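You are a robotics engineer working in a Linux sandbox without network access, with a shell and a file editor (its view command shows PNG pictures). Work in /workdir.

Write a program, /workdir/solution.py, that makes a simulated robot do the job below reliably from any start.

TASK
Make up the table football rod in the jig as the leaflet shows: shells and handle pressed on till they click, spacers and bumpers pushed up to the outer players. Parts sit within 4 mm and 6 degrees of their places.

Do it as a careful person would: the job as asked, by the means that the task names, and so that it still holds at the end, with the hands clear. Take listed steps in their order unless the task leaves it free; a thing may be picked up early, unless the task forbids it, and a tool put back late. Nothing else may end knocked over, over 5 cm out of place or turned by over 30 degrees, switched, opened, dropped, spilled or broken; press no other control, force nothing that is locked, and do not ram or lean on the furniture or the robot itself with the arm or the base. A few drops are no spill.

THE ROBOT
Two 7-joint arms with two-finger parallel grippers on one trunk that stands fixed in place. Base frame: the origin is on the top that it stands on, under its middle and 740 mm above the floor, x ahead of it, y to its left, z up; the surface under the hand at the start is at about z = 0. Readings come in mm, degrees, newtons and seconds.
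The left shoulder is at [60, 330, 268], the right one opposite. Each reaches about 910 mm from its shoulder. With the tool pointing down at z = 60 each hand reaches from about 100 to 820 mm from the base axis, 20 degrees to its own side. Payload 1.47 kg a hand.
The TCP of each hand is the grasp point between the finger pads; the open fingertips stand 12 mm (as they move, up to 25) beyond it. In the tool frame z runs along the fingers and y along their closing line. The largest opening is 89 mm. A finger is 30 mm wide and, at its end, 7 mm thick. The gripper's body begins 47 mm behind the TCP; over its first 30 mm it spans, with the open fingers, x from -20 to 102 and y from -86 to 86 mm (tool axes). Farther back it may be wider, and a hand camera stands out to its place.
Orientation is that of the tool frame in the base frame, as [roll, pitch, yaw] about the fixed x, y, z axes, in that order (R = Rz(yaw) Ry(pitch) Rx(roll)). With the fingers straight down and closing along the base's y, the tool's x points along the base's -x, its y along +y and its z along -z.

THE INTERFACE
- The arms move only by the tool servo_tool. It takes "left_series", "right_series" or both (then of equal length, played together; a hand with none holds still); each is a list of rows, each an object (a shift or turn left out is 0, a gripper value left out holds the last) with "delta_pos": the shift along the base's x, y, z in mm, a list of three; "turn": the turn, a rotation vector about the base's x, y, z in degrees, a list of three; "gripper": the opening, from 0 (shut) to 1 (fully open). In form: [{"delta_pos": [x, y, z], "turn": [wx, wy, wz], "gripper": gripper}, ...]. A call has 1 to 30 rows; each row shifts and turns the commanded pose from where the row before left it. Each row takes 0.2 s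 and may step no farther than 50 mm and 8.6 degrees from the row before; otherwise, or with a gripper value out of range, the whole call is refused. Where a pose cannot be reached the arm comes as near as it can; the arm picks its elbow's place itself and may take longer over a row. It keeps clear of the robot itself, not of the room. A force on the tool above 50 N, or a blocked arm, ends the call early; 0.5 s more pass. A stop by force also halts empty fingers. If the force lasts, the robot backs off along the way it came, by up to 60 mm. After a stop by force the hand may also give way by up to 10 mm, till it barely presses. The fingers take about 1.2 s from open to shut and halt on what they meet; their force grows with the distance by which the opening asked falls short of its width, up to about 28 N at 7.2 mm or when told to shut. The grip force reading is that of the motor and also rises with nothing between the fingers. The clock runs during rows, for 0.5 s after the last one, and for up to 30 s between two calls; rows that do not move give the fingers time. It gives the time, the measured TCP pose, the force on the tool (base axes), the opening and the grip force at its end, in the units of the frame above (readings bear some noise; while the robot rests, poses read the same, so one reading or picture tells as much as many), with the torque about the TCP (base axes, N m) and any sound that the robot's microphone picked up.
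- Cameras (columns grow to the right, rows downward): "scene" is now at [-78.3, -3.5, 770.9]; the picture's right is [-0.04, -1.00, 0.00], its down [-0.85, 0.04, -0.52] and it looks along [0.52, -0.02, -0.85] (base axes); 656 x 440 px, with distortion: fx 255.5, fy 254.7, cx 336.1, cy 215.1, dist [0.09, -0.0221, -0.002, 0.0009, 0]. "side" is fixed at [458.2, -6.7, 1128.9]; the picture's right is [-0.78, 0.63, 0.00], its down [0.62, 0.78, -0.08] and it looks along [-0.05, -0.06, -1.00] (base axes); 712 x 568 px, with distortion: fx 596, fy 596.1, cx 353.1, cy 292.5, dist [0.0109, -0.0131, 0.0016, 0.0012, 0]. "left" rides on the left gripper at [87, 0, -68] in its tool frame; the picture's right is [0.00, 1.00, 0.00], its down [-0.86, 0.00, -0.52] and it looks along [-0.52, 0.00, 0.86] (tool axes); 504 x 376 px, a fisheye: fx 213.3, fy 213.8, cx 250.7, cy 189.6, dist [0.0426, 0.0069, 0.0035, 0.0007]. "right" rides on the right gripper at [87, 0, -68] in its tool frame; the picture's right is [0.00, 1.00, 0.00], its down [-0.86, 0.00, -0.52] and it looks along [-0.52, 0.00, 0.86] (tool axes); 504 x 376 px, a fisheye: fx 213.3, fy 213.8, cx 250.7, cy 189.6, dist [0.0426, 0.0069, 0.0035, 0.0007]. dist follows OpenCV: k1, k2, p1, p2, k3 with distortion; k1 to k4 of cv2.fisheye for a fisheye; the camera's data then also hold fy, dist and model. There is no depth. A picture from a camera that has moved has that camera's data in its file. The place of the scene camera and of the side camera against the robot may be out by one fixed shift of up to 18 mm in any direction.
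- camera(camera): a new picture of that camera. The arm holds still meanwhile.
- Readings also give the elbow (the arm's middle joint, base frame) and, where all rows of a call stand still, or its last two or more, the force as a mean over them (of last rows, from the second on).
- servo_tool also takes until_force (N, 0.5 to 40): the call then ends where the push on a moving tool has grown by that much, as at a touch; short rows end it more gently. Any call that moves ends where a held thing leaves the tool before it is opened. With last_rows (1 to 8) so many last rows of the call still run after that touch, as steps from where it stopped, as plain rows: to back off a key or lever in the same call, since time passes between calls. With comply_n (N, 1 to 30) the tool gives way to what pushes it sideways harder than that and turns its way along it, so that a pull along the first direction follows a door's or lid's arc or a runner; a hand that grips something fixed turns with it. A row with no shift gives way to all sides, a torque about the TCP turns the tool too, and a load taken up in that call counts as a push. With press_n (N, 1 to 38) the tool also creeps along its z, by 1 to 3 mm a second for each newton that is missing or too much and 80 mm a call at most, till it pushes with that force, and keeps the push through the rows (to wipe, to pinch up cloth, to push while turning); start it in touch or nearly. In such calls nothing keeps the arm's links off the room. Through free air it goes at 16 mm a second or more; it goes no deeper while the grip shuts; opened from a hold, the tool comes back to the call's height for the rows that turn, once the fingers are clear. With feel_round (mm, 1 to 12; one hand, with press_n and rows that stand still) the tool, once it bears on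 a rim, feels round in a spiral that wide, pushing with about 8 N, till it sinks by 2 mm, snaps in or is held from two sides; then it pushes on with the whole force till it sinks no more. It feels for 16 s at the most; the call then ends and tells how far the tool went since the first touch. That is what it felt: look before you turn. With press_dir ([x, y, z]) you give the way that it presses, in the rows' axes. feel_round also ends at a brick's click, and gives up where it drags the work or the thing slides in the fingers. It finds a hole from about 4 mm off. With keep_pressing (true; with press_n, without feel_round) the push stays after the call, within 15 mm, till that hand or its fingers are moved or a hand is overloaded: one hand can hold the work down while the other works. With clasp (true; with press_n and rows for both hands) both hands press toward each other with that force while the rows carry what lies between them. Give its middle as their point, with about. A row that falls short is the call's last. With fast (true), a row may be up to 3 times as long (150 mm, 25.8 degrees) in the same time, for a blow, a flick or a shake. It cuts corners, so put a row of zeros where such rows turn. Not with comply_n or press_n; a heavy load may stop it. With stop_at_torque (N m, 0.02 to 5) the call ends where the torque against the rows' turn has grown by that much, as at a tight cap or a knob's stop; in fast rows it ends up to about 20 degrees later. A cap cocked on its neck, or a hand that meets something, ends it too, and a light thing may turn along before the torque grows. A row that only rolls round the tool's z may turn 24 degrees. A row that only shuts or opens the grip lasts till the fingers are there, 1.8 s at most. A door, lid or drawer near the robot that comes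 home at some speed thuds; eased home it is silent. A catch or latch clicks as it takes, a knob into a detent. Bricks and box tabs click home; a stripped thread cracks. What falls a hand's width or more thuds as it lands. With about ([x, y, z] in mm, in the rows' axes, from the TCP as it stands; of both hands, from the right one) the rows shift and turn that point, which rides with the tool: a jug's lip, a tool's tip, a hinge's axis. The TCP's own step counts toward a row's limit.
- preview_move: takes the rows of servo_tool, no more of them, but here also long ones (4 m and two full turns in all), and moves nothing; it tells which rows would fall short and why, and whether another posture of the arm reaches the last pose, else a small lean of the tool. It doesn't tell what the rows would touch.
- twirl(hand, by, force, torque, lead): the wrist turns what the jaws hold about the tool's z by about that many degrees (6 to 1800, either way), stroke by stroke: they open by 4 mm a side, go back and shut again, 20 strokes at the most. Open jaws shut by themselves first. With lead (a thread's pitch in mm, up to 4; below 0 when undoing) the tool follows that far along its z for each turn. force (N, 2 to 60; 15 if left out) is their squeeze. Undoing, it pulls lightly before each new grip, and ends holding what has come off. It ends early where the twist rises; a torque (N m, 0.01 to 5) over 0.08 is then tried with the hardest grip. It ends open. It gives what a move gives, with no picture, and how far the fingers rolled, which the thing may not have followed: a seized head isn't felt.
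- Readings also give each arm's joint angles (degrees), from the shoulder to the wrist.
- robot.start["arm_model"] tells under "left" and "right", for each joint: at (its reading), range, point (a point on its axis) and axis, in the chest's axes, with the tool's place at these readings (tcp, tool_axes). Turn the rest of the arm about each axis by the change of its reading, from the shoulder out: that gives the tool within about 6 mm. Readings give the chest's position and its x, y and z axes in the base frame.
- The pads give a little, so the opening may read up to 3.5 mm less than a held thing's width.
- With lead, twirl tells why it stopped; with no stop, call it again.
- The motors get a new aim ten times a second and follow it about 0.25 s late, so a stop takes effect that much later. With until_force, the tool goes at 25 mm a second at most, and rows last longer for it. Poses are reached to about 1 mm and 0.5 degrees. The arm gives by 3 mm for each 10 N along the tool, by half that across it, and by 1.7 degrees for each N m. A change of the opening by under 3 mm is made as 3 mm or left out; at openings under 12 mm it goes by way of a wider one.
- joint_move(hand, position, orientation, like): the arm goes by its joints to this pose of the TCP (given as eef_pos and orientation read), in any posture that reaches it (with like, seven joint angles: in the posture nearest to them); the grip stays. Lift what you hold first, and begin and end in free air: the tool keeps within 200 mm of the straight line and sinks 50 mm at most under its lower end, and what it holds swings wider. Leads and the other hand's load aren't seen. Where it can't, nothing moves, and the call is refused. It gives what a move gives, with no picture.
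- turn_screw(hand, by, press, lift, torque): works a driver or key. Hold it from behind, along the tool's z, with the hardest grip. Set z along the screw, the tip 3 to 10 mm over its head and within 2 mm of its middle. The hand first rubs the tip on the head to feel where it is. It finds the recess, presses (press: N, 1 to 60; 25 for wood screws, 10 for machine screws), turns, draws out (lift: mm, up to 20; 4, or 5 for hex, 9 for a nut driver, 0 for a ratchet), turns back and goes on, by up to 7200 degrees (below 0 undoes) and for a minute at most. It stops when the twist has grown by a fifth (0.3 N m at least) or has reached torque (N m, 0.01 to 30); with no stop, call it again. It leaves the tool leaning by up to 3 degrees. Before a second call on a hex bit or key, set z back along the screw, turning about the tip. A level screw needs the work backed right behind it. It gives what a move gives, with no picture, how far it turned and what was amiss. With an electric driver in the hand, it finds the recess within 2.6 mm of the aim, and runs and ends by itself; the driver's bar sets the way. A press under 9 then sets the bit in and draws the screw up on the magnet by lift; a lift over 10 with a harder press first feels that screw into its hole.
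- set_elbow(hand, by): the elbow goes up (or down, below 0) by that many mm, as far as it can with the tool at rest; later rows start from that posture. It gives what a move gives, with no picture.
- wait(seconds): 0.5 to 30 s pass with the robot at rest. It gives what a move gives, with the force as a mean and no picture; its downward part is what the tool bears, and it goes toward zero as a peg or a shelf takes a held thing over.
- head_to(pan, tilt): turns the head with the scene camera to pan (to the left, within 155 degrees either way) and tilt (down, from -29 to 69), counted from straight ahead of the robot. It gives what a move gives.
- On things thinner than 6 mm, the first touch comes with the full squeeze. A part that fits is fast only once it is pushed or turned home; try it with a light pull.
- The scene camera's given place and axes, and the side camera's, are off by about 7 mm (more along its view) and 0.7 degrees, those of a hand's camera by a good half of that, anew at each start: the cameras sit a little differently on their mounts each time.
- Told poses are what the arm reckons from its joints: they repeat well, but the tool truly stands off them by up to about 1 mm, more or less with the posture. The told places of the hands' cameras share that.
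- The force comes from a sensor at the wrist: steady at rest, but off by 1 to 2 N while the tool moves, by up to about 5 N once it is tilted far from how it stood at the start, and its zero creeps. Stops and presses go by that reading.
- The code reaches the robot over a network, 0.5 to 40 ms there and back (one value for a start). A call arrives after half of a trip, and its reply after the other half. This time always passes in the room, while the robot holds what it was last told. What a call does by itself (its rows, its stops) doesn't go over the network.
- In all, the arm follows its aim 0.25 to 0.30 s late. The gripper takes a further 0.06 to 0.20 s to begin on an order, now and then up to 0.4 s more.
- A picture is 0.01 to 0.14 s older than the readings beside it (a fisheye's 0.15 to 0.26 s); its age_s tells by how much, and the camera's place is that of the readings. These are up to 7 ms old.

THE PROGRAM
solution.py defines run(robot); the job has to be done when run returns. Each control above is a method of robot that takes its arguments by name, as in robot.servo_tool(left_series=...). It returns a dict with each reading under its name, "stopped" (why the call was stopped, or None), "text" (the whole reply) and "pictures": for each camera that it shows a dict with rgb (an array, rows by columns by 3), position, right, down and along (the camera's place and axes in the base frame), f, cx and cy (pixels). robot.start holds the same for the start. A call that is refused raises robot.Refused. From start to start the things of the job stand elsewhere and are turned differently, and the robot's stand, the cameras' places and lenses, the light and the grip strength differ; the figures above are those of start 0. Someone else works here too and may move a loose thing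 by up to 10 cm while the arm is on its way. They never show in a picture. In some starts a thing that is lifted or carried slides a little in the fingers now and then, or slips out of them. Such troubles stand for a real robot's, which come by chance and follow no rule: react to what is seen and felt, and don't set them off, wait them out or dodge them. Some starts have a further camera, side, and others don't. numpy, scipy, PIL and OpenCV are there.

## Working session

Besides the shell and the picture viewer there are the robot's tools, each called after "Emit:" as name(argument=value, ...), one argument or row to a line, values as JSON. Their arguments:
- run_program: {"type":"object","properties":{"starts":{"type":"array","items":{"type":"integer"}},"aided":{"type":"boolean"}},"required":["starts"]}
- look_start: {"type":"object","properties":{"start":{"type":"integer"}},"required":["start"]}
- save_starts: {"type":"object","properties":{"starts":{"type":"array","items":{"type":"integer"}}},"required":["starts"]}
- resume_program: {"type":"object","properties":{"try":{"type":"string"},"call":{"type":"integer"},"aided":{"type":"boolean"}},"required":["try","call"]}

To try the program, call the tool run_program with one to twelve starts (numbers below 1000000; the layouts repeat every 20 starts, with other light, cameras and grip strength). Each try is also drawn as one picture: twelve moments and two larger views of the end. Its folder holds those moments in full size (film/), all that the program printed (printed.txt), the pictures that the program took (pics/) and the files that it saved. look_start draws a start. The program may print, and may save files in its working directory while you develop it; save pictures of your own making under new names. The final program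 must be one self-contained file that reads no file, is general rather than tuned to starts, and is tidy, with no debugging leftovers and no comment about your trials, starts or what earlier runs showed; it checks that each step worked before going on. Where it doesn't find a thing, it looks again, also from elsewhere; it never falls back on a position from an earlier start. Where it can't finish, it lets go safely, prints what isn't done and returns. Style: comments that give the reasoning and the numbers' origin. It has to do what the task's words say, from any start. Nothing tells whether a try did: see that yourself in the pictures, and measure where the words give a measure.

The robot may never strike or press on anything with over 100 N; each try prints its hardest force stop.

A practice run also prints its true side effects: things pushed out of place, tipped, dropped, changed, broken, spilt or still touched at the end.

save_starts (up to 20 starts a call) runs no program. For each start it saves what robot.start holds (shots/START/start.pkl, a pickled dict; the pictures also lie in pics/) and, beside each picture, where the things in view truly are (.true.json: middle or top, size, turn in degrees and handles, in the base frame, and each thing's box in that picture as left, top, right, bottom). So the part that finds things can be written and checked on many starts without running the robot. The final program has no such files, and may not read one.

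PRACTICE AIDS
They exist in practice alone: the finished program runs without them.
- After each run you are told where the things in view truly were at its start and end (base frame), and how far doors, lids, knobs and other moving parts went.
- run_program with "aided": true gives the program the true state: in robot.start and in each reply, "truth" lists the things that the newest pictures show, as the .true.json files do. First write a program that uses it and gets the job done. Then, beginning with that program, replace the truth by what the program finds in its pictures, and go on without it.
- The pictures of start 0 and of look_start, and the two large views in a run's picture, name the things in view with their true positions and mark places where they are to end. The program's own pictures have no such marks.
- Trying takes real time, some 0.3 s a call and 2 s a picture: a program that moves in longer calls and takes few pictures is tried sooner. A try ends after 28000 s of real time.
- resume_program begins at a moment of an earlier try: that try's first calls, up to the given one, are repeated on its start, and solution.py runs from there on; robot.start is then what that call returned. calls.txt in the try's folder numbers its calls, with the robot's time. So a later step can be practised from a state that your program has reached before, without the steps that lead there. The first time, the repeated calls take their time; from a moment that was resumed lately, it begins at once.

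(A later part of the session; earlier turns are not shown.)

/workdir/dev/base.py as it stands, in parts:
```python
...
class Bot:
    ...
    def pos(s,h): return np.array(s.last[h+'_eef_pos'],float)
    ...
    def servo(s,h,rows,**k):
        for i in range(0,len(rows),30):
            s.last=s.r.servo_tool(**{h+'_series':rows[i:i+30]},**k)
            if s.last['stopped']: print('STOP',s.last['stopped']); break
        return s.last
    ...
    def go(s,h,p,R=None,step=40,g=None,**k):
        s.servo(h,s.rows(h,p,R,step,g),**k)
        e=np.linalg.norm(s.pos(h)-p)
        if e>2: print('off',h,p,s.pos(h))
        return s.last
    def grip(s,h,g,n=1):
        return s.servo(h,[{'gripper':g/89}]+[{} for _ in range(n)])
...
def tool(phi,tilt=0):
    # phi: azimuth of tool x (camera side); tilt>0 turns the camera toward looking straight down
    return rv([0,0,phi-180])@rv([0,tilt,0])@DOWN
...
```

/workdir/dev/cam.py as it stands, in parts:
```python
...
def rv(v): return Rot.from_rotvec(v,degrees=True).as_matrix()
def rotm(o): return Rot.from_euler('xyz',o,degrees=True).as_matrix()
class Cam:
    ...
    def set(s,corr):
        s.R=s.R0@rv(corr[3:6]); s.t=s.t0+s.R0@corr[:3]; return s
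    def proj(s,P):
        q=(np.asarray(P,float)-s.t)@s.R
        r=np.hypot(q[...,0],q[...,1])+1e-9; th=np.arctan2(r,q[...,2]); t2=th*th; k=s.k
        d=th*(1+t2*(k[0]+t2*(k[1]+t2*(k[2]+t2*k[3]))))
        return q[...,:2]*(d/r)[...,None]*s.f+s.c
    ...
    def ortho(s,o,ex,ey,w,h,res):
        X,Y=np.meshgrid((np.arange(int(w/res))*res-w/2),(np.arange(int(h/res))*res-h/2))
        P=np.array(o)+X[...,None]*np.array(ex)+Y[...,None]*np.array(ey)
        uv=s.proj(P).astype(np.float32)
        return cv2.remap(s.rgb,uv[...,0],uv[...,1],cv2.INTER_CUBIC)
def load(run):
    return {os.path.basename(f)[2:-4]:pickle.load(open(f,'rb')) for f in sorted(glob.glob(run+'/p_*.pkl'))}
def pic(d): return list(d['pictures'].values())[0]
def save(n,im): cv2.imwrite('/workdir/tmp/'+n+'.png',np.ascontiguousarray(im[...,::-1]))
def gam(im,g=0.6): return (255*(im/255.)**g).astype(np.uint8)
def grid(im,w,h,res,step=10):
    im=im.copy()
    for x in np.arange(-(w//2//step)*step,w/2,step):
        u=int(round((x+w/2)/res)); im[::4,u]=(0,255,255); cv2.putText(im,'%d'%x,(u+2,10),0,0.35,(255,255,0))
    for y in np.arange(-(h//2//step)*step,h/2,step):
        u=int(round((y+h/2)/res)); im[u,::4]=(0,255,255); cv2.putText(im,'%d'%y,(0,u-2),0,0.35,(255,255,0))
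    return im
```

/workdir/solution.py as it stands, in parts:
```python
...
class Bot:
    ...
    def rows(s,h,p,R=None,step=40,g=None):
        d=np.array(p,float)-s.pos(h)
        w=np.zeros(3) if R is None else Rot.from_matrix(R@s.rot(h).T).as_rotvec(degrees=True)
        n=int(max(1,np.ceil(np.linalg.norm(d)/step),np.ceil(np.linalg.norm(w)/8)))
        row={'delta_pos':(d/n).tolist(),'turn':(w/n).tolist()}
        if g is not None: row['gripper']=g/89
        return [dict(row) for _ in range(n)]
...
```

View /workdir/tmp/m1.png

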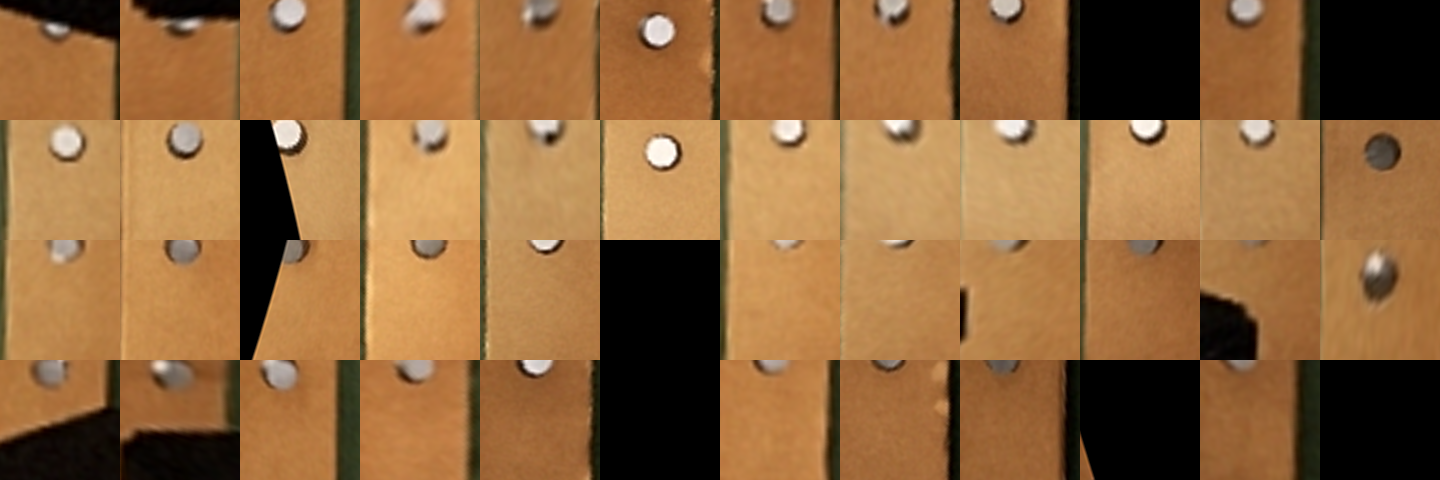

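```bash
cd /workdir/dev; cat > c1.py <<'E'
from cam import *
from scipy.optimize import least_squares
D=load('../runs/003_start0')
C={k:Cam(pic(d)) for k,d in D.items()}
S=np.array([[299,-12,12.],[186,-11,12],[185,-167,12],[299,-168,12]])
def screw(c,s,w=30):
    res=0.25
    uv=c.proj(s)
    if not(8<uv[0]<495 and 8<uv[1]<368): return
    im=c.ortho(s,[1,0,0],[0,1,0],w,w,res).astype(float)+8
    q=(im[...,2]/im[...,0]).astype(np.float32)
    if (im.max(-1)<40).mean()>0.03: return
    Y,X=np.mgrid[-26:27,-26:27]*res; T=(np.hypot(X,Y)<4).astype(np.float32)
    m=cv2.matchTemplate(np.clip(q,0,0.9),cv2.GaussianBlur(T,(0,0),2),cv2.TM_CCOEFF_NORMED)
    _,v,_,l=cv2.minMaxLoc(m)
    if v<0.8: return
    return c.proj(s+np.array([(l[0]+26)*res-w/2,(l[1]+26)*res-w/2,0]))
obs=[]
for k in C:
    if k[0]=='j':
        for i,s in enumerate(S):
            u=screw(C[k],s)
            if u is not None: obs.append((k,i,u))
print(len(obs))
RC=rv([-24.39,-24.39,87.55])
for mode in ('cam','tcp','avg'):
  C={k:Cam(pic(d)) for k,d in D.items()}
  for k in C:
    st=D[k]['state']; h=list(D[k]['pictures'])[0]; R=rotm(st[h+'_orientation'])
    t=st[h+'_eef_pos']+R@[86.6,0,-67.9]
    if mode=='tcp': C[k].t0=t; C[k].R0=R@RC
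    if mode=='avg': C[k].t0=(t+C[k].t0)/2
  def f(x):
    P=x[6:18].reshape(4,3)
    return np.concatenate([C[k].set(x[:6]).proj(P[i])-u for k,i,u in obs])
  r=least_squares(f,np.r_[np.zeros(6),S.ravel()],loss='soft_l1',f_scale=0.7)
  print(mode,np.round(r.x[:6],2),np.round(r.x[6:].reshape(4,3),2).tolist(),r.fun.std(),np.median(abs(r.fun)))
  if mode=='cam': print([(k,i,np.round(e,1).tolist()) for (k,i,u),e in zip(obs,r.fun.reshape(-1,2))])
E
python3 c1.py
```

```text
37
cam [ 2.17 -0.61  5.75  0.21 -0.05 -0.56] [[295.39, -15.09, 13.5], [185.6, -14.91, 13.57], [185.48, -164.99, 13.31], [295.67, -164.94, 12.64]] 0.26171701052684687 0.17238303562156432
[('j0', 1, [-0.5, 0.1]), ('j0', 2, [0.2, 0.0]), ('j0', 3, [-0.0, -0.2]), ('j1', 1, [0.0, -0.1]), ('j1', 2, [0.0, -0.2]), ('j1', 3, [-0.3, 0.2]), ('j10', 0, [0.2, 0.5]), ('j10', 1, [0.0, 0.1]), ('j10', 2, [-0.0, -0.2]), ('j11', 1, [-0.1, 0.0]), ('j11', 2, [1.2, 0.3]), ('j12', 1, [0.6, 0.0]), ('j2', 0, [-0.0, -0.3]), ('j2', 3, [0.2, 0.4]), ('j3', 0, [0.1, -0.0]), ('j3', 1, [0.1, 0.0]), ('j3', 2, [0.0, -0.1]), ('j3', 3, [0.3, -0.2]), ('j4', 0, [-0.5, 0.4]), ('j4', 1, [-0.0, 0.1]), ('j4', 2, [0.1, -0.1]), ('j4', 3, [0.3, 0.0]), ('j5', 0, [0.1, -0.2]), ('j5', 1, [0.0, 0.1]), ('j6', 0, [0.1, -0.2]), ('j6', 1, [-0.2, -0.3]), ('j6', 2, [-0.3, 0.3]), ('j6', 3, [-0.2, -0.3]), ('j7', 0, [-0.1, 0.2]), ('j7', 1, [0.1, -0.0]), ('j7', 2, [-0.2, -0.2]), ('j7', 3, [-0.1, -0.0]), ('j8', 0, [-0.3, -0.4]), ('j8', 1, [-0.2, 0.2]), ('j8', 2, [0.2, -0.3]), ('j9', 1, [0.0, 0.2]), ('j9', 2, [-0.3, 0.3])]
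tcp [ 2.34 -0.48  5.57  0.19 -0.09 -0.61] [[294.94, -15.21, 13.87], [184.98, -14.98, 13.86], [185.07, -164.97, 13.87], [295.27, -164.8, 13.26]] 0.3038466423306509 0.1544922567601006
avg [ 2.2  -0.57  5.74  0.22 -0.05 -0.58] [[295.13, -15.09, 13.68], [185.3, -14.86, 13.67], [185.28, -164.9, 13.49], [295.44, -164.8, 12.81]] 0.2671623993377702 0.14133728466666184
```

```bash
cd /workdir/dev; cat > c2.py <<'E'
from cam import *
D=load('../runs/003_start0')
corr=np.array([2.2,-0.57,5.74,0.22,-0.05,-0.58])
C={k:Cam(pic(d),corr) for k,d in D.items()}
J=np.array([240.5,-90,0])
def o(k,p,ex,ey,w,h,res=0.125): return grid(gam(C[k].ortho(p,ex,ey,w,h,res),0.5),w,h,res)
a=o('j13',J+[0,172,25],[1,0,0],[0,0,-1],160,60)
b=o('j11',J+[0,150,38],[1,0,0],[0,-1,0],160,60)
e=np.array([-np.sin(np.radians(16)),np.cos(np.radians(16)),0]); f=np.cross(e,[0,0,1])
c=o('b0',[246,196,14],e,f,160,44)
d=o('b1',np.array([246,196,10])+16*f,e,[0,0,-1],160,36)
save('m1',np.vstack([a,b,c,d]))
E
python3 c2.py
```

```text
(no output)
```

View /workdir/tmp/m1.png

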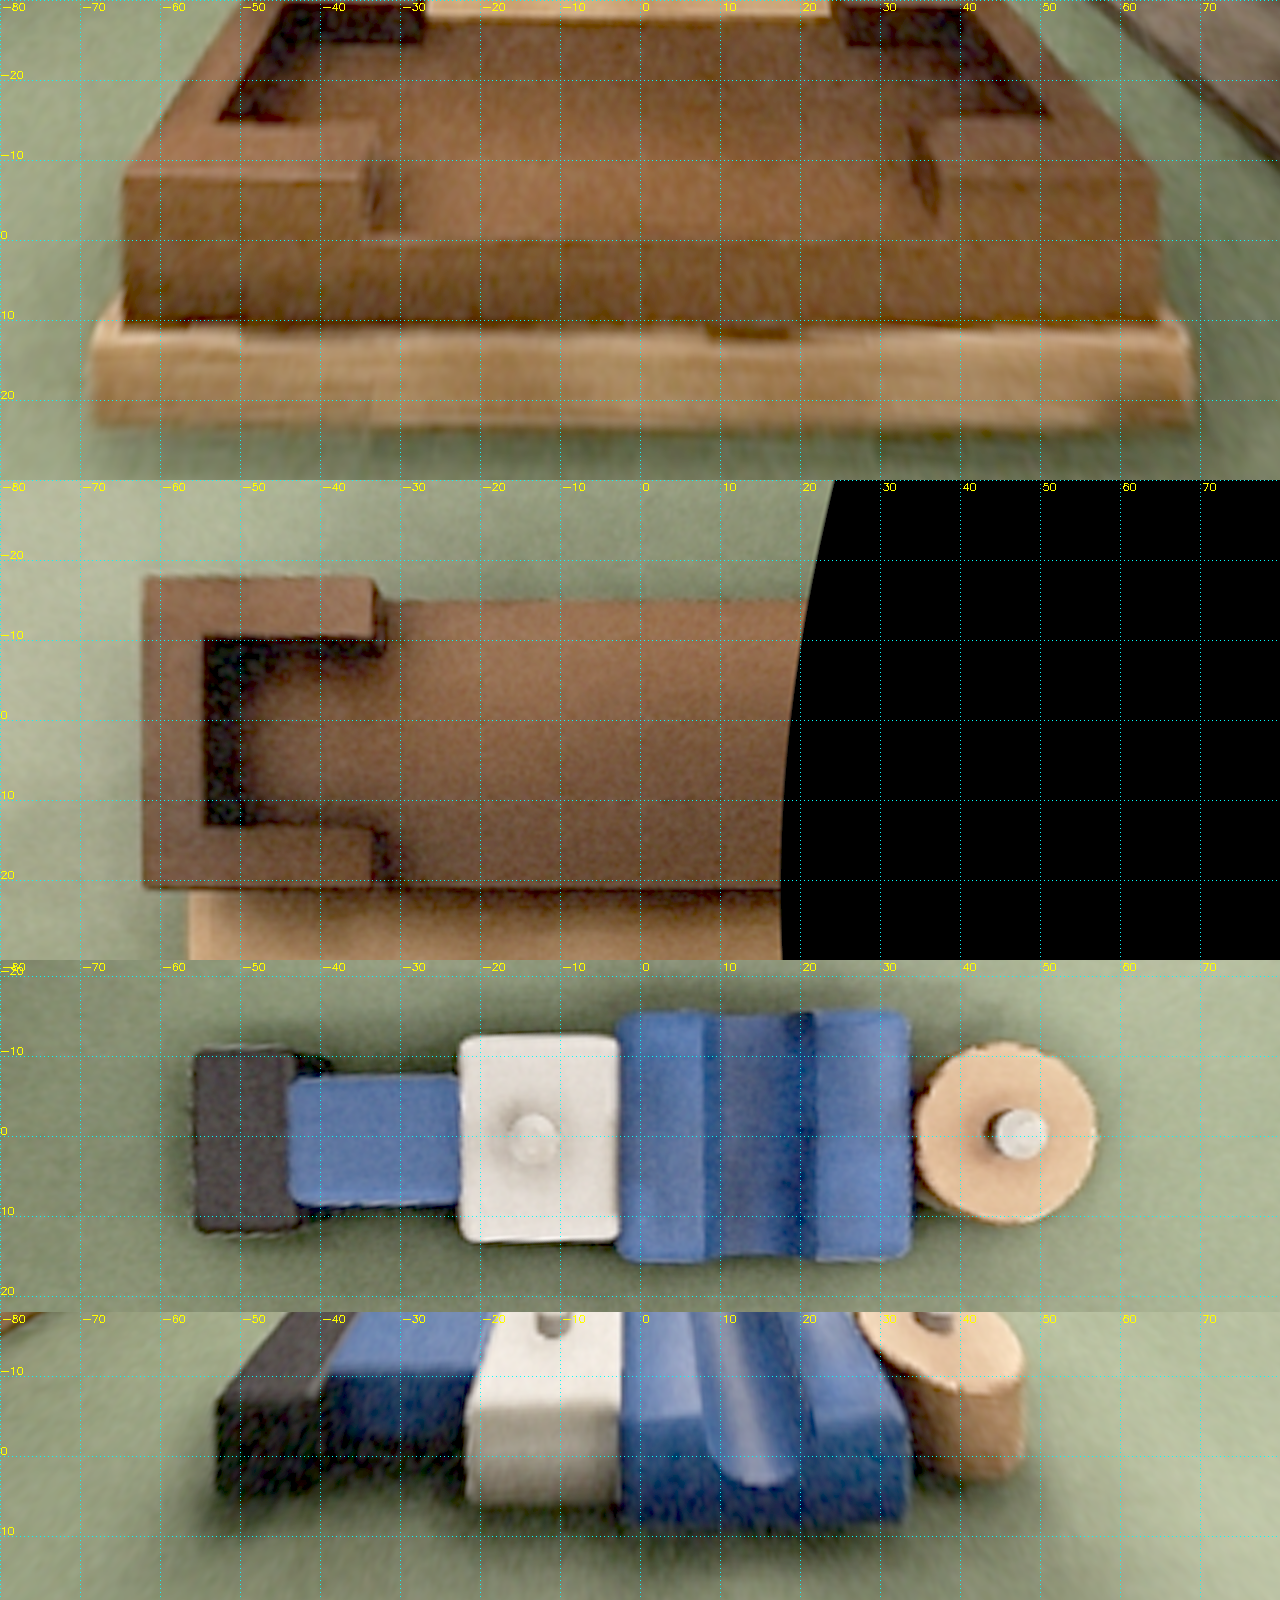

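```bash
cd /workdir; cat > dev/e3.py <<'E'
def run(robot):
    b=Bot(robot); h='left'
    b.go('right',[300,-450,300])
    b.go(h,[300,-50,200],tool(-90))
    b.go(h,[230,-90,70],tool(0))
    def shot(n,d):
        r=b.pic(h,n); r['state']={k:v for k,v in b.last.items() if k not in('truth','pictures')}; r['d']=d
        pickle.dump(r,open(f'p_{n}.pkl','wb'))
    steps=[[0,0,0]]*2+[[.3,0,0]]*4+[[-.3,0,0]]*4+[[0,.5,0]]*3+[[0,-.5,0]]*3+[[2,0,0],[-2,0,0],[0,2,0],[0,-2,0],[0,0,10],[0,0,-10],[0,0,10],[0,0,-10],[0,0,0]]
    for i,d in enumerate(steps):
        b.servo(h,[{'delta_pos':d},{}]); shot('m%02d'%i,d)
    b.go(h,[300,100,90],tool(0))
    b.go(h,[420,180,90],tool(0))
    b.go(h,[440,240,60],tool(0))
    for g in (89,60,45,32,25,16,0):
        b.grip(h,g); shot('g%02d'%g,0)
        b.go(h,[440,240,30],tool(0))
        f0=b.last[h+'_force']
        b.servo(h,[{'delta_pos':[0,0,-1]}]*25,until_force=3)
        print(g,b.last[h+'_opening'],b.pos(h),f0,b.last[h+'_force'],b.last['clock'])
        if g==0: print(b.last['text'])
        b.servo(h,[{},{}]); print('   ',b.pos(h),b.last[h+'_force'])
        b.servo(h,[{'delta_pos':[0,0,10]},{}]); print('   ',b.pos(h),b.last[h+'_force'])
        b.go(h,[440,240,60],tool(0))
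    print(robot.preview_move(left_series=[{'delta_pos':[0,-900,0]}]))
E
cat dev/base.py dev/e3.py > solution.py
```

```text
(no output)
```

Emit:
run_program(
  starts=[0],
  aided=true,
)

```text
start 0: the program ran to its end; ended at 89 s after 106 calls; force stops 0; side effects: none; picture: runs/004_start0/film.png
truly, at the start (base frame, mm): player back shell middle [306.0, 343.0, 10.0], turned -144.0 degrees; player back shell middle [551.0, 305.0, 10.0], turned 172.0 degrees; player back shell middle [246.0, 196.0, 10.0], turned 16.0 degrees; steel rod middle [366.0, -87.0, 30.0], turned -3.0 degrees; nylon spacer middle [438.0, 7.0, 22.0], turned 90.0 degrees; rubber bumper middle [438.0, -48.0, 25.0], turned 90.0 degrees; nylon spacer middle [436.0, -268.0, 22.0], turned 90.0 degrees; rubber bumper middle [435.0, -323.0, 25.0], turned 90.0 degrees; player front shell middle [251.0, -425.0, 7.0], turned 17.0 degrees; player front shell middle [560.0, -392.0, 7.0], turned -102.0 degrees; player front shell middle [392.0, -526.0, 7.0], turned -180.0 degrees; rod handle middle [437.0, -160.0, 27.0], turned -90.0 degrees; leaflet middle [588.0, -62.0, 133.0], turned -87.0 degrees; rod rest middle [367.0, -85.0, 16.0], turned -93.0 degrees; grooved batten middle [437.0, -158.0, 6.0], turned -90.0 degrees
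truly, at the end (base frame, mm): player back shell middle [306.0, 343.0, 10.0], turned -144.0 degrees; player back shell middle [551.0, 305.0, 10.0], turned 172.0 degrees; player back shell middle [246.0, 196.0, 10.0], turned 16.0 degrees; steel rod middle [366.0, -87.0, 30.0], turned -3.0 degrees; nylon spacer middle [438.0, 7.0, 22.0], turned 90.0 degrees; rubber bumper middle [438.0, -48.0, 25.0], turned 90.0 degrees; nylon spacer middle [436.0, -268.0, 22.0], turned 90.0 degrees; rubber bumper middle [435.0, -323.0, 25.0], turned 90.0 degrees; player front shell middle [251.0, -425.0, 7.0], turned 17.0 degrees; player front shell middle [560.0, -392.0, 7.0], turned -102.0 degrees; player front shell middle [392.0, -526.0, 7.0], turned -180.0 degrees; rod handle middle [437.0, -160.0, 27.0], turned -90.0 degrees; leaflet middle [588.0, -62.0, 133.0], turned -87.0 degrees; rod rest middle [367.0, -85.0, 16.0], turned -93.0 degrees; grooved batten middle [437.0, -158.0, 6.0], turned -90.0 degrees
  34.6] [-0.1, -0.3, 0.2]
{'stopped': None, 'text': 'left hand would fall short: row 1 (row 1: the arm is stretched; short by 374.0 mm and 0.0 degrees; no clear posture reaches the last pose from here)', 'left hand would fall short': 'row 1 (row 1: the arm is stretched; short by 374.0 mm and 0.0 degrees; no clear posture reaches the last pose from here)', 'truth': [{'name': 'player back shell', 'centre': [306.0, 343.0, 10.0], 'size': [32.0, 114.0, 19.0], 'yaw': -144.0, 'tilt': 0, 'foot_top_z': [0.0, 19.0]}, {'name': 'player back shell', 'centre': [551.0, 305.0, 10.0], 'size': [32.0, 114.0, 19.0], 'yaw': 172.0, 'tilt': 0, 'foot_top_z': [0.0, 19.0]}, {'name': 'player back shell', 'centre': [246.0, 196.0, 10.0], 'size': [32.0, 114.0, 19.0], 'yaw': 16.0, 'tilt': 0, 'foot_top_z':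 [0.0, 19.0]}, {'name': 'steel rod', 'centre': [366.0, -87.0, 30.0], 'size': [22.0, 22.0, 535.0], 'yaw': -3.0, 'tilt': 90, 'foot_top_z': [18.0, 42.0]}, {'name': 'nylon spacer', 'centre': [438.0, 7.0, 22.0], 'size': [25.0, 25.0, 12.0], 'yaw': 90.0, 'tilt': 90, 'foot_top_z': [10.0, 35.0]}, {'name': 'rubber bumper', 'centre': [438.0, -48.0, 25.0], 'size': [30.0, 30.0, 26.0], 'yaw': 90.0, 'tilt': 90, 'foot_top_z': [10.0, 40.0]}, {'name': 'nylon spacer', 'centre': [436.0, -268.0, 22.0], 'size': [25.0, 25.0, 12.0], 'yaw': 90.0, 'tilt': 90, 'foot_top_z': [10.0, 35.0]}, {'name': 'rubber bumper', 'centre': [435.0, -323.0, 25.0], 'size': [30.0, 30.0, 26.0], 'yaw': 90.0, 'tilt': 90, 'foot_top_z': [10.0, 40.0]}, {'name': 'player front shell', 'centre': [251.0, -425.0, 7.0], 'size': [32.0, 114.0, 14.0], 'yaw': 17.0, 'tilt': 0, 'foot_top_z': [0.0, 14.0]}, {'name': 'player front shell', 'centre': [560.0, -392.0, 7.0], 'size': [32.0, 114.0, 14.0], 'yaw': -102.0, 'tilt': 0, 'foot_top_z': [0.0, 14.0]}, {'name': 'player front shell', 'centre': [392.0, -526.0, 7.0], 'size': [32.0, 114.0, 14.0], 'yaw': -180.0, 'tilt': 0, 'foot_top_z': [0.0, 14.0]}, {'name': 'rod handle', 'centre': [437.0, -160.0, 27.0], 'size': [34.0, 34.0, 95.0], 'yaw': -90.0, 'tilt': 89, 'foot_top_z': [9.0, 45.0]}, {'name': 'leaflet', 'centre': [588.0, -62.0, 133.0], 'size': [420.0, 193.0, 265.0], 'yaw': -87.0, 'tilt': 0, 'foot_top_z': [0.0, 265.0]}, {'name': 'rod rest', 'centre': [367.0, -85.0, 16.0], 'size': [300.0, 40.0, 31.0], 'yaw': -93.0, 'tilt': 0, 'foot_top_z': [0.0, 31.0]}, {'name': 'grooved batten', 'centre': [437.0, -158.0, 6.0], 'size': [380.0, 44.0, 12.0], 'yaw': -90.0, 'tilt': 0, 'foot_top_z': [0.0, 12.0]}], 'pictures': {}}
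```

```bash
cd /workdir/dev; grep -v "^right_\|^chest\|^head\|^{'stop" ../runs/004_start0/printed.txt | cut -c1-300; cat > c3.py <<'E'
from cam import *
from scipy.optimize import least_squares
D=load('../runs/004_start0')
AM=pickle.load(open('../shots/0/start.pkl','rb'))['arm_model']['left']
def fk(q):
    R=np.eye(3); t=np.zeros(3)
    for a,p,d in zip(AM['axis'],AM['point'],np.array(q)-AM['at']):
        r=rv(np.array(a)/np.linalg.norm(a)*d); t=t+R@(p-r@p); R=R@r
    return R@AM['tcp']+t+[0,0,268]
corr=np.array([2.2,-0.57,5.74,0.22,-0.05,-0.58])
C={k:Cam(pic(d),corr) for k,d in D.items() if k[0]=='m'}
c0=C['m00']
# reference points: nest top (z=32) and floor
def g(c,off): return cv2.GaussianBlur(c.ortho(np.array([290,-90,31])+off,[1,0,0],[0,1,0],40,56,0.25).astype(np.float32).mean(-1),(0,0),2)
ref=g(c0,0); cmd=np.zeros(3); s0=D['m00']['state']
np.set_printoptions(precision=2,suppress=True,floatmode='fixed',sign=' ')
for k,c in C.items():
    cmd+=D[k]['d']; st=D[k]['state']
    W=np.eye(2,3,dtype=np.float32)
    _,W=cv2.findTransformECC(ref,g(c,0),W,cv2.MOTION_TRANSLATION)
    e=W[:,2]*0.25
    print(k,'cmd',cmd,'tcp',np.array(st['left_eef_pos'])-s0['left_eef_pos'],'fk',fk(st['left_joint angles'])-s0['left_eef_pos'],'cam',c.t-c0.t,'img',(c.t-c0.t)[:2]-e,st['left_orientation'])
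E
python3 c3.py
```

```text
STOP stopped in row 19 (left hand): the force on the tool changed by as much as was asked; the commanded pose now lies on the row's line, as far along as the tool got
89 88.7 [440.3 239.4  12.9] [0.1, 0.1, 0.4] [0.2, -0.2, 0.5] 44.4
    [440.3 239.4  12.9] [0.2, -0.2, 0.5]
    [439.6 239.4  22.8] [0.0, 0.0, 0.4]
STOP stopped in row 12 (left hand): the force on the tool changed by as much as was asked; the commanded pose now lies on the row's line, as far along as the tool got
60 59.8 [440.7 240.3  21.2] [-0.2, -0.1, 0.3] [-0.3, -0.2, 1.0] 52.5
    [440.7 240.3  21.2] [-0.4, -0.1, 0.8]
    [439.9 240.2  31.7] [0.0, -0.2, 0.1]
STOP stopped in row 8 (left hand): the force on the tool changed by as much as was asked; the commanded pose now lies on the row's line, as far along as the tool got
45 44.9 [440.6 240.1  23.9] [0.1, -0.5, 0.3] [0.1, -0.3, 0.7] 59.3
    [440.6 240.1  23.9] [0.0, -0.2, 0.5]
    [440.2 240.1  33.3] [0.0, -0.2, 0.4]
STOP stopped in row 6 (left hand): the force on the tool changed by as much as was asked; the commanded pose now lies on the row's line, as far along as the tool got
32 32.0 [440.4 240.2  25.2] [-0.1, 0.2, 0.7] [0.1, -0.2, 0.5] 66.0
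    [440.4 240.2  25.2] [0.2, -0.2, 0.4]
    [439.8 240.2  34.7] [-0.1, 0.0, 0.3]
STOP stopped in row 7 (left hand): the force on the tool changed by as much as was asked; the commanded pose now lies on the row's line, as far along as the tool got
25 24.8 [440.3 239.6  25.4] [0.1, -0.4, 0.0] [-0.9, 0.1, 1.8] 72.7
    [440.4 239.6  25.4] [-0.3, 0.1, 0.6]
    [440.1 240.   35.2] [0.0, -0.2, 0.4]
STOP stopped in row 6 (left hand): the force on the tool changed by as much as was asked; the commanded pose now lies on the row's line, as far along as the tool got
16 16.0 [440.2 240.1  25.4] [0.0, -0.5, 0.3] [-0.1, -0.1, 0.8] 79.2
    [440.3 240.1  25.4] [-0.1, -0.1, 0.6]
    [439.9 240.2  34.9] [0.1, -0.3, 0.2]
STOP stopped in row 7 (left hand): the force on the tool changed by as much as was asked; the commanded pose now lies on the row's line, as far along as the tool got
0 0.0 [440.5 240.   24.5] [-0.2, -0.1, -0.2] [0.0, -0.1, 0.4] 86.1
clock: 86.1
left_eef_pos: [440.5, 240.0, 24.5]
left_orientation: [-179.9, 0.2, 0.3]
left_force: [0.0, -0.1, 0.4]
left_torque: [0.01, 0.02, 0.0]
left_opening: 0.0
left_finger_force: 22.7
left_joint angles: [15.9, 9.4, -2.5, 145.3, 0.8, 25.4, 13.1]
left_elbow: [156.9, 304.8, 548.0]
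left joints allow a turn about the tool's z of: [230.0, -170.0]
stopped in row 7 (left hand): the force on the tool changed by as much as was asked; the commanded pose now lies on the row's line, as far along as the tool got
    [440.6 240.   24.5] [0.1, -0.1, 0.5]
    [439.7 239.7  34.6] [-0.1, -0.3, 0.2]
m00 cmd [ 0.00  0.00  0.00] tcp [ 0.00  0.00  0.00] fk [-0.26 -0.79  0.80] cam [ 0.00  0.00  0.00] img [ 0.00  0.00] [-179.7, -0.2, -0.2]
m01 cmd [ 0.00  0.00  0.00] tcp [-0.10  0.00  0.00] fk [-0.49 -0.55  0.06] cam [-0.10  0.00  0.00] img [ 0.01 -0.01] [-179.7, -0.2, -0.2]
m02 cmd [ 0.30  0.00  0.00] tcp [ 0.00 -0.10  0.00] fk [-0.26 -0.79  0.80] cam [-0.10  0.00  0.00] img [-0.02 -0.04] [-179.7, -0.2, -0.2]
m03 cmd [ 0.60  0.00  0.00] tcp [ 0.00  0.00  0.00] fk [-0.26 -0.79  0.80] cam [-0.00  0.00  0.00] img [-0.03 -0.05] [-179.7, -0.2, -0.2]
m04 cmd [ 0.90  0.00  0.00] tcp [-0.10  0.00  0.00] fk [-0.26 -0.79  0.80] cam [-0.10  0.00 -0.00] img [-0.01 -0.02] [-179.7, -0.2, -0.2]
m05 cmd [ 1.20  0.00  0.00] tcp [ 1.10 -0.30 -0.10] fk [ 1.40 -0.19  0.47] cam [ 0.90  0.20  0.10] img [ 1.30 -0.06] [-179.7, -0.2, -0.2]
m06 cmd [ 0.90  0.00  0.00] tcp [ 1.10 -0.30  0.00] fk [ 1.40 -0.19  0.47] cam [ 0.90  0.20  0.20] img [ 1.37 -0.08] [-179.7, -0.2, -0.2]
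m07 cmd [ 0.60  0.00  0.00] tcp [ 0.10 -0.20  0.10] fk [-0.49 -0.55  0.06] cam [-0.10  0.30  0.10] img [ 0.07  0.00] [-179.8, -0.2, -0.2]
m08 cmd [ 0.30  0.00  0.00] tcp [ 0.20 -0.10  0.00] fk [-0.49 -0.55  0.06] cam [ 0.00  0.30 -0.00] img [-0.06 -0.01] [-179.7, -0.2, -0.2]
m09 cmd [-0.00  0.00  0.00] tcp [ 0.20 -0.10  0.00] fk [-0.49 -0.55  0.06] cam [ 0.00  0.30 -0.00] img [-0.02 -0.01] [-179.7, -0.2, -0.2]
m10 cmd [-0.00  0.50  0.00] tcp [ 0.20 -0.10  0.00] fk [-0.49 -0.55  0.06] cam [ 0.00  0.30 -0.00] img [-0.04 -0.01] [-179.7, -0.2, -0.2]
m11 cmd [-0.00  1.00  0.00] tcp [ 0.10  0.90  0.20] fk [-0.00  0.75  0.33] cam [ 0.00  1.20  0.30] img [ 0.14  0.93] [-179.8, -0.2, -0.2]
m12 cmd [-0.00  1.50  0.00] tcp [ 0.00  0.80  0.20] fk [-0.00  0.75  0.33] cam [-0.10  1.20  0.20] img [-0.02  0.90] [-179.7, -0.2, -0.2]
m13 cmd [-0.00  1.00  0.00] tcp [ 0.00  0.80  0.20] fk [-0.00  0.75  0.33] cam [-0.10  1.20  0.20] img [ 0.04  0.89] [-179.7, -0.2, -0.2]
m14 cmd [-0.00  0.50  0.00] tcp [ 0.10 -0.20 -0.10] fk [-0.34 -0.50  0.06] cam [-0.30  0.30 -0.00] img [-0.00 -0.09] [-179.7, -0.2, -0.2]
m15 cmd [-0.00  0.00  0.00] tcp [ 0.10 -0.20  0.00] fk [-0.34 -0.50  0.06] cam [-0.20  0.30  0.10] img [ 0.00 -0.05] [-179.7, -0.2, -0.2]
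m16 cmd [ 2.00  0.00  0.00] tcp [ 1.70 -0.10 -0.10] fk [ 2.25 -0.39  0.33] cam [ 1.90  0.20  0.10] img [ 1.76 -0.23] [-179.7, -0.2, -0.2]
m17 cmd [ 0.00  0.00  0.00] tcp [ 0.00 -0.30 -0.10] fk [-0.34 -0.50  0.06] cam [-0.30  0.10  0.10] img [-0.05 -0.16] [-179.8, -0.2, -0.2]
m18 cmd [ 0.00  2.00  0.00] tcp [ 0.00  1.90  0.10] fk [ 0.21  1.83  0.00] cam [-0.10  2.20  0.00] img [-0.01  1.79] [-179.8, -0.2, -0.2]
m19 cmd [ 0.00  0.00  0.00] tcp [-0.10 -0.40 -0.20] fk [-0.34 -0.50  0.06] cam [-0.30 -0.00 -0.20] img [-0.05 -0.06] [-179.7, -0.2, -0.2]
m20 cmd [  0.00   0.00  10.00] tcp [-0.30 -0.30 10.20] fk [-0.34 -0.38 10.24] cam [-0.20  0.10 10.10] img [-0.13  0.00] [-179.7, -0.2, -0.2]
m21 cmd [ 0.00  0.00  0.00] tcp [ 0.20 -0.80  0.20] fk [-0.34 -0.59 -0.20] cam [-0.10 -0.60  0.30] img [ 0.22 -0.77] [-179.7, -0.2, -0.2]
m22 cmd [  0.00   0.00  10.00] tcp [-0.20 -0.30 10.20] fk [-0.34 -0.38 10.24] cam [-0.30  0.10 10.20] img [-0.10 -0.19] [-179.7, -0.2, -0.2]
m23 cmd [ 0.00  0.00  0.00] tcp [ 0.00 -0.80  0.40] fk [-0.10 -0.83  0.53] cam [-0.00 -0.40  0.50] img [ 0.17 -0.76] [-179.7, -0.2, -0.2]
m24 cmd [ 0.00  0.00  0.00] tcp [ 0.00 -0.70  0.50] fk [-0.10 -0.83  0.53] cam [-0.10 -0.40  0.60] img [ 0.12 -0.65] [-179.7, -0.2, -0.2]
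```

```bash
cd /workdir; cat > dev/base2.py <<'E'
import numpy as np, cv2, time, pickle
from scipy.spatial.transform import Rotation as Rot
np.set_printoptions(precision=1,suppress=True)
def rotm(o): return Rot.from_euler('xyz',o,degrees=True).as_matrix()
def rv(v): return Rot.from_rotvec(v,degrees=True).as_matrix()
DOWN=np.diag([-1.,1,-1]); Z=np.array([0,0,1.]); X=np.array([1.,0,0]); Y=np.array([0,1.,0])
def tool(phi,tilt=0): return rv([0,0,phi-180])@rv([0,tilt,0])@DOWN
def wrap(a): return (a+180)%360-180
KN=('clock','left_','right_','chest','head ','left joints','right joints')
class Arm:
    def __init__(s,robot,h):
        s.r=robot; s.h=h; s.sh=np.array([60,330 if h=='left' else -330,268.]); s.read(robot.start if 'clock' in robot.start else robot.wait(seconds=0.5)); s.sync()
    def read(s,r):
        s.last=r; h=s.h; s.p=np.array(r[h+'_eef_pos']); s.R=rotm(r[h+'_orientation']); s.F=np.array(r[h+'_force']); s.g=r[h+'_opening']; s.q=np.array(r[h+'_joint angles'])
    def sync(s): s.cp=s.p.copy(); s.cR=s.R.copy()
    def log(s,t): print(t,s.h[0],s.p,'F',s.F,'T',s.last[s.h+'_torque'],'g',s.g,s.last[s.h+'_finger_force'],[l[:150] for l in s.last['text'].split('\n') if not l.startswith(KN)])
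    def play(s,rows,**k):
        for i in range(0,len(rows),30):
            s.read(s.r.servo_tool(**{s.h+'_series':rows[i:i+30]},**k))
            for r in rows[i:i+30]:
                s.cp=s.cp+r.get('delta_pos',0); s.cR=rv(r.get('turn',[0,0,0]))@s.cR
            if s.last['stopped'] or 'press_n' in k or 'comply_n' in k:
                s.cp=s.p.copy()
                if 'comply_n' in k: s.sync()
                if s.last['stopped']:
                    if not k: s.log('STOP')
                    break
    def line(s,p,R=None,step=30,rest=0,**k):
        d=np.array(p,float)-s.cp
        w=np.zeros(3) if R is None else Rot.from_matrix(R@s.cR.T).as_rotvec(degrees=True)
        n=int(max(1,np.ceil(np.linalg.norm(d)/step),np.ceil(np.linalg.norm(w)/8)))
        s.play([{'delta_pos':(d/n).tolist(),'turn':(w/n).tolist()}]*n+[{}]*rest,**k)
    def rel(s,p,R):
        az=np.degrees(np.arctan2(p[1]-s.sh[1],p[0]-s.sh[0])); return az+wrap(np.degrees(np.arctan2(R[1,0],R[0,0]))-az)
    def travel(s,p,R,z=110):
        p=np.array(p,float)
        if s.cp[2]<z: s.line([*s.cp[:2],z])
        a,b=s.rel(s.cp,s.cR),s.rel(p,R); p0=s.cp.copy(); p1=np.array([p[0],p[1],max(z,p[2])])
        if abs(a-b)>150: s.line((p0+p1)/2,tool((a+b)/2))
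        s.line(p1,R); s.line(p,R,rest=1)
        if np.linalg.norm(s.p-p)>2: s.log('OFF')
    def settle(s,p,R,away=Z):
        for i in range(3):
            s.line(p+2*away,R); s.line(p,R,rest=1)
            if np.linalg.norm(s.p-p)<0.3: break
            s.sync()
    def grip(s,g): s.play([{'gripper':g/89},{},{}])
    def pic(s,name):
        s.play([{}])
        r=s.r.camera(camera=s.h); r['state']={k:v for k,v in s.last.items() if k not in('truth','pictures')}
        pickle.dump(r,open(f'p_{name}.pkl','wb')); return r
    def tr(s,name,tag):
        r=s.pic(tag)
        T=[t for t in r['truth'] if name in t['name']]
        if T:
            t=min(T,key=lambda t:np.linalg.norm(t['centre']-s.p)); print('   truth',tag,t['centre'],t['yaw'],t['tilt'],t['foot_top_z'])
E
cat > dev/e4.py <<'E'
J=np.array([240.5,-90,0])
def run(robot):
    L,R=Arm(robot,'left'),Arm(robot,'right')
    R.read(robot.set_elbow(hand='right',by=200)); R.log('elbow'); print(R.q)
    R.line([380,-400,250],tool(90)); print(R.q)
    L.line([400,150,250],tool(-90))
    for i,((x,y,a),n) in enumerate(zip([(246,196,16),(306,343,-144),(551,305,172)],(-150,0,150))):
        a+=90; e=rv([0,0,a])@X; p=np.array([x,y,28])+12*e
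        L.grip(50); L.travel(p+25*Z,tool(a)); L.line(p,step=8); L.grip(0); L.log('grip'); print(L.q)
        q=J+[12,n,52]
        L.travel(q+14*Z,tool(0)); L.settle(q+14*Z,tool(0)); L.tr('back','bh%d'%i)
        L.line(q-3*Z,step=1.5,until_force=4); L.log('down'); L.grip(45); L.line(q+40*Z); L.tr('back','bp%d'%i)
    p=np.array([366,-88,30+17.])
    L.grip(40); L.travel(p+30*Z,tool(87)); L.pic('r0'); L.line(p,step=8); L.grip(0); L.log('grip')
    L.line(p+40*Z,step=8,rest=2); L.log('lift'); L.tr('steel','r1')
E
cat dev/base2.py dev/e4.py > solution.py
```

```text
(no output)
```

Emit:
run_program(
  starts=[0],
  aided=true,
)

```text
start 0: the program ran to its end; ended at 107 s after 78 calls; force stops 0; side effects: football spare rod is still touched; picture: runs/005_start0/film.png
truly, at the start (base frame, mm): player back shell middle [306.0, 343.0, 10.0], turned -144.0 degrees; player back shell middle [551.0, 305.0, 10.0], turned 172.0 degrees; player back shell middle [246.0, 196.0, 10.0], turned 16.0 degrees; steel rod middle [366.0, -87.0, 30.0], turned -3.0 degrees; nylon spacer middle [438.0, 7.0, 22.0], turned 90.0 degrees; rubber bumper middle [438.0, -48.0, 25.0], turned 90.0 degrees; nylon spacer middle [436.0, -268.0, 22.0], turned 90.0 degrees; rubber bumper middle [435.0, -323.0, 25.0], turned 90.0 degrees; player front shell middle [251.0, -425.0, 7.0], turned 17.0 degrees; player front shell middle [560.0, -392.0, 7.0], turned -102.0 degrees; player front shell middle [392.0, -526.0, 7.0], turned -180.0 degrees; rod handle middle [437.0, -160.0, 27.0], turned -90.0 degrees; leaflet middle [588.0, -62.0, 133.0], turned -87.0 degrees; rod rest middle [367.0, -85.0, 16.0], turned -93.0 degrees; grooved batten middle [437.0, -158.0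, 6.0], turned -90.0 degrees
truly, at the end (base frame, mm): player back shell middle [241.0, -90.0, 34.0], turned -90.0 degrees; player back shell middle [240.0, 59.0, 34.0], turned -90.0 degrees; player back shell middle [240.0, -240.0, 34.0], turned -90.0 degrees; steel rod middle [366.0, -87.0, 70.0], turned -3.0 degrees; nylon spacer middle [438.0, 7.0, 22.0], turned 90.0 degrees; rubber bumper middle [438.0, -48.0, 25.0], turned 90.0 degrees; nylon spacer middle [436.0, -268.0, 22.0], turned 90.0 degrees; rubber bumper middle [435.0, -323.0, 25.0], turned 90.0 degrees; player front shell middle [251.0, -425.0, 7.0], turned 17.0 degrees; player front shell middle [560.0, -392.0, 7.0], turned -102.0 degrees; player front shell middle [392.0, -526.0, 7.0], turned -180.0 degrees; rod handle middle [437.0, -160.0, 27.0], turned -90.0 degrees; rod rest middle [365.0, -85.0, 16.0], turned -93.0 degrees; grooved batten middle [437.0, -158.0, 6.0], turned -90.0 degrees; leaflet middle [588.0, -62.0, 133.0], turned -87.0 degrees
elbow r [ 381.8 -260.9  316.4] F [0.  0.  0.1] T [0.01, 0.0, -0.01] g 88.7 0.0 ['right hand out of reach, approached as far as the arm can: row 1']
[  45.3  -33.2  -25.   129.4  -13.6   81.4 -154. ]
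[ 16.4 -32.  -24.3 139.9 -13.2  70.5 -90. ]
grip l [241.3 207.4  27.5] F [ 0.1 -0.2  0.4] T [0.04, 0.01, 0.0] g 32.0 27.7 []
[ 13.9 -24.   31.1 178.2  29.3  25.5 121.7]
   truth bh0 [240.0, -240.0, 48.0] -90.0 0 [38.0, 57.0]
down l [ 252.9 -240.4   51.5] F [-0.1  0.1  1. ] T [0.01, 0.0, 0.0] g 32.0 27.6 ["stopped in row 12 (left hand): the force on the tool changed by as much as was asked; the commanded pose now lies on the row's line, as far along as t"]
   truth bp0 [240.0, -240.0, 34.0] -90.0 0 [24.0, 43.0]
grip l [312.2 334.7  28. ] F [ 0.  -0.2  0.4] T [0.03, -0.02, 0.0] g 32.0 27.9 []
[ -7.5 -14.4   8.3 172.8   5.1  21.6 -58.4]
OFF l [251.6 -88.1  65.8] F [ 0.1 -0.4  0.1] T [0.06, 0.01, 0.01] g 32.0 27.9 []
   truth bh1 [242.0, -90.0, 47.0] -90.0 0 [37.0, 57.0]
down l [251.6 -90.   57.2] F [-0.4 -0.3 -0.3] T [0.08, 0.06, 0.01] g 32.0 27.8 ["stopped in row 9 (left hand): the force on the tool changed by as much as was asked; the commanded pose now lies on the row's line, as far along as th"]
   truth bp1 [241.0, -90.0, 34.0] -90.0 0 [24.0, 43.0]
grip l [550.6 292.5  29.1] F [ 0.1 -0.3  0.5] T [0.05, 0.03, 0.0] g 32.0 27.5 []
[-36.9  30.4  41.8 122.1 -32.2  38.8 -71. ]
   truth bh2 [240.0, 60.0, 47.0] -90.0 0 [38.0, 57.0]
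down l [252.4  59.8  52.3] F [-0.7 -0.1  0.6] T [0.02, -0.09, -0.01] g 32.0 28.2 ["stopped in row 12 (left hand): the force on the tool changed by as much as was asked; the commanded pose now lies on the row's line, as far along as t"]
   truth bp2 [240.0, 59.0, 34.0] -90.0 0 [24.0, 43.0]
grip l [365.6 -89.1  47.4] F [ 0.8 -0.3  0.9] T [0.0, -0.02, 0.01] g 21.8 28.3 []
lift l [365.8 -89.3  87.1] F [-0.1 -0.3 -2.4] T [0.02, 0.0, 0.0] g 21.8 28.0 []
   truth r1 [366.0, -87.0, 70.0] -3.0 90 [57.0, 82.0]
```

```bash
cd /workdir/dev; cat > c2.py <<'E'
from cam import *
D=load('../runs/003_start0')
corr=np.array([2.2,-0.57,5.74,0.22,-0.05,-0.58])
C={k:Cam(pic(d),corr if 'left' in d['pictures'] else np.zeros(6)) for k,d in D.items()}
def o(k,p,ex,ey,w,h,res=0.125): return grid(gam(C[k].ortho(p,ex,ey,w,h,res),0.5),w,h,res)
e=rv([0,0,-3])@[0,1,0]; f=rv([0,0,-3])@[1,0,0]
a=o('r1',np.array([366,-87,30])+20*e,e,f,160,32)
b=o('s2',[438,-50,24],[0,1,0],[1,0,0],160,48)
c=o('f1',[392,-526,14],[0,-1,0],[1,0,0],160,40)
save('m1',np.vstack([a,b,c]))
E
python3 c2.py
```

```text
(no output)
```

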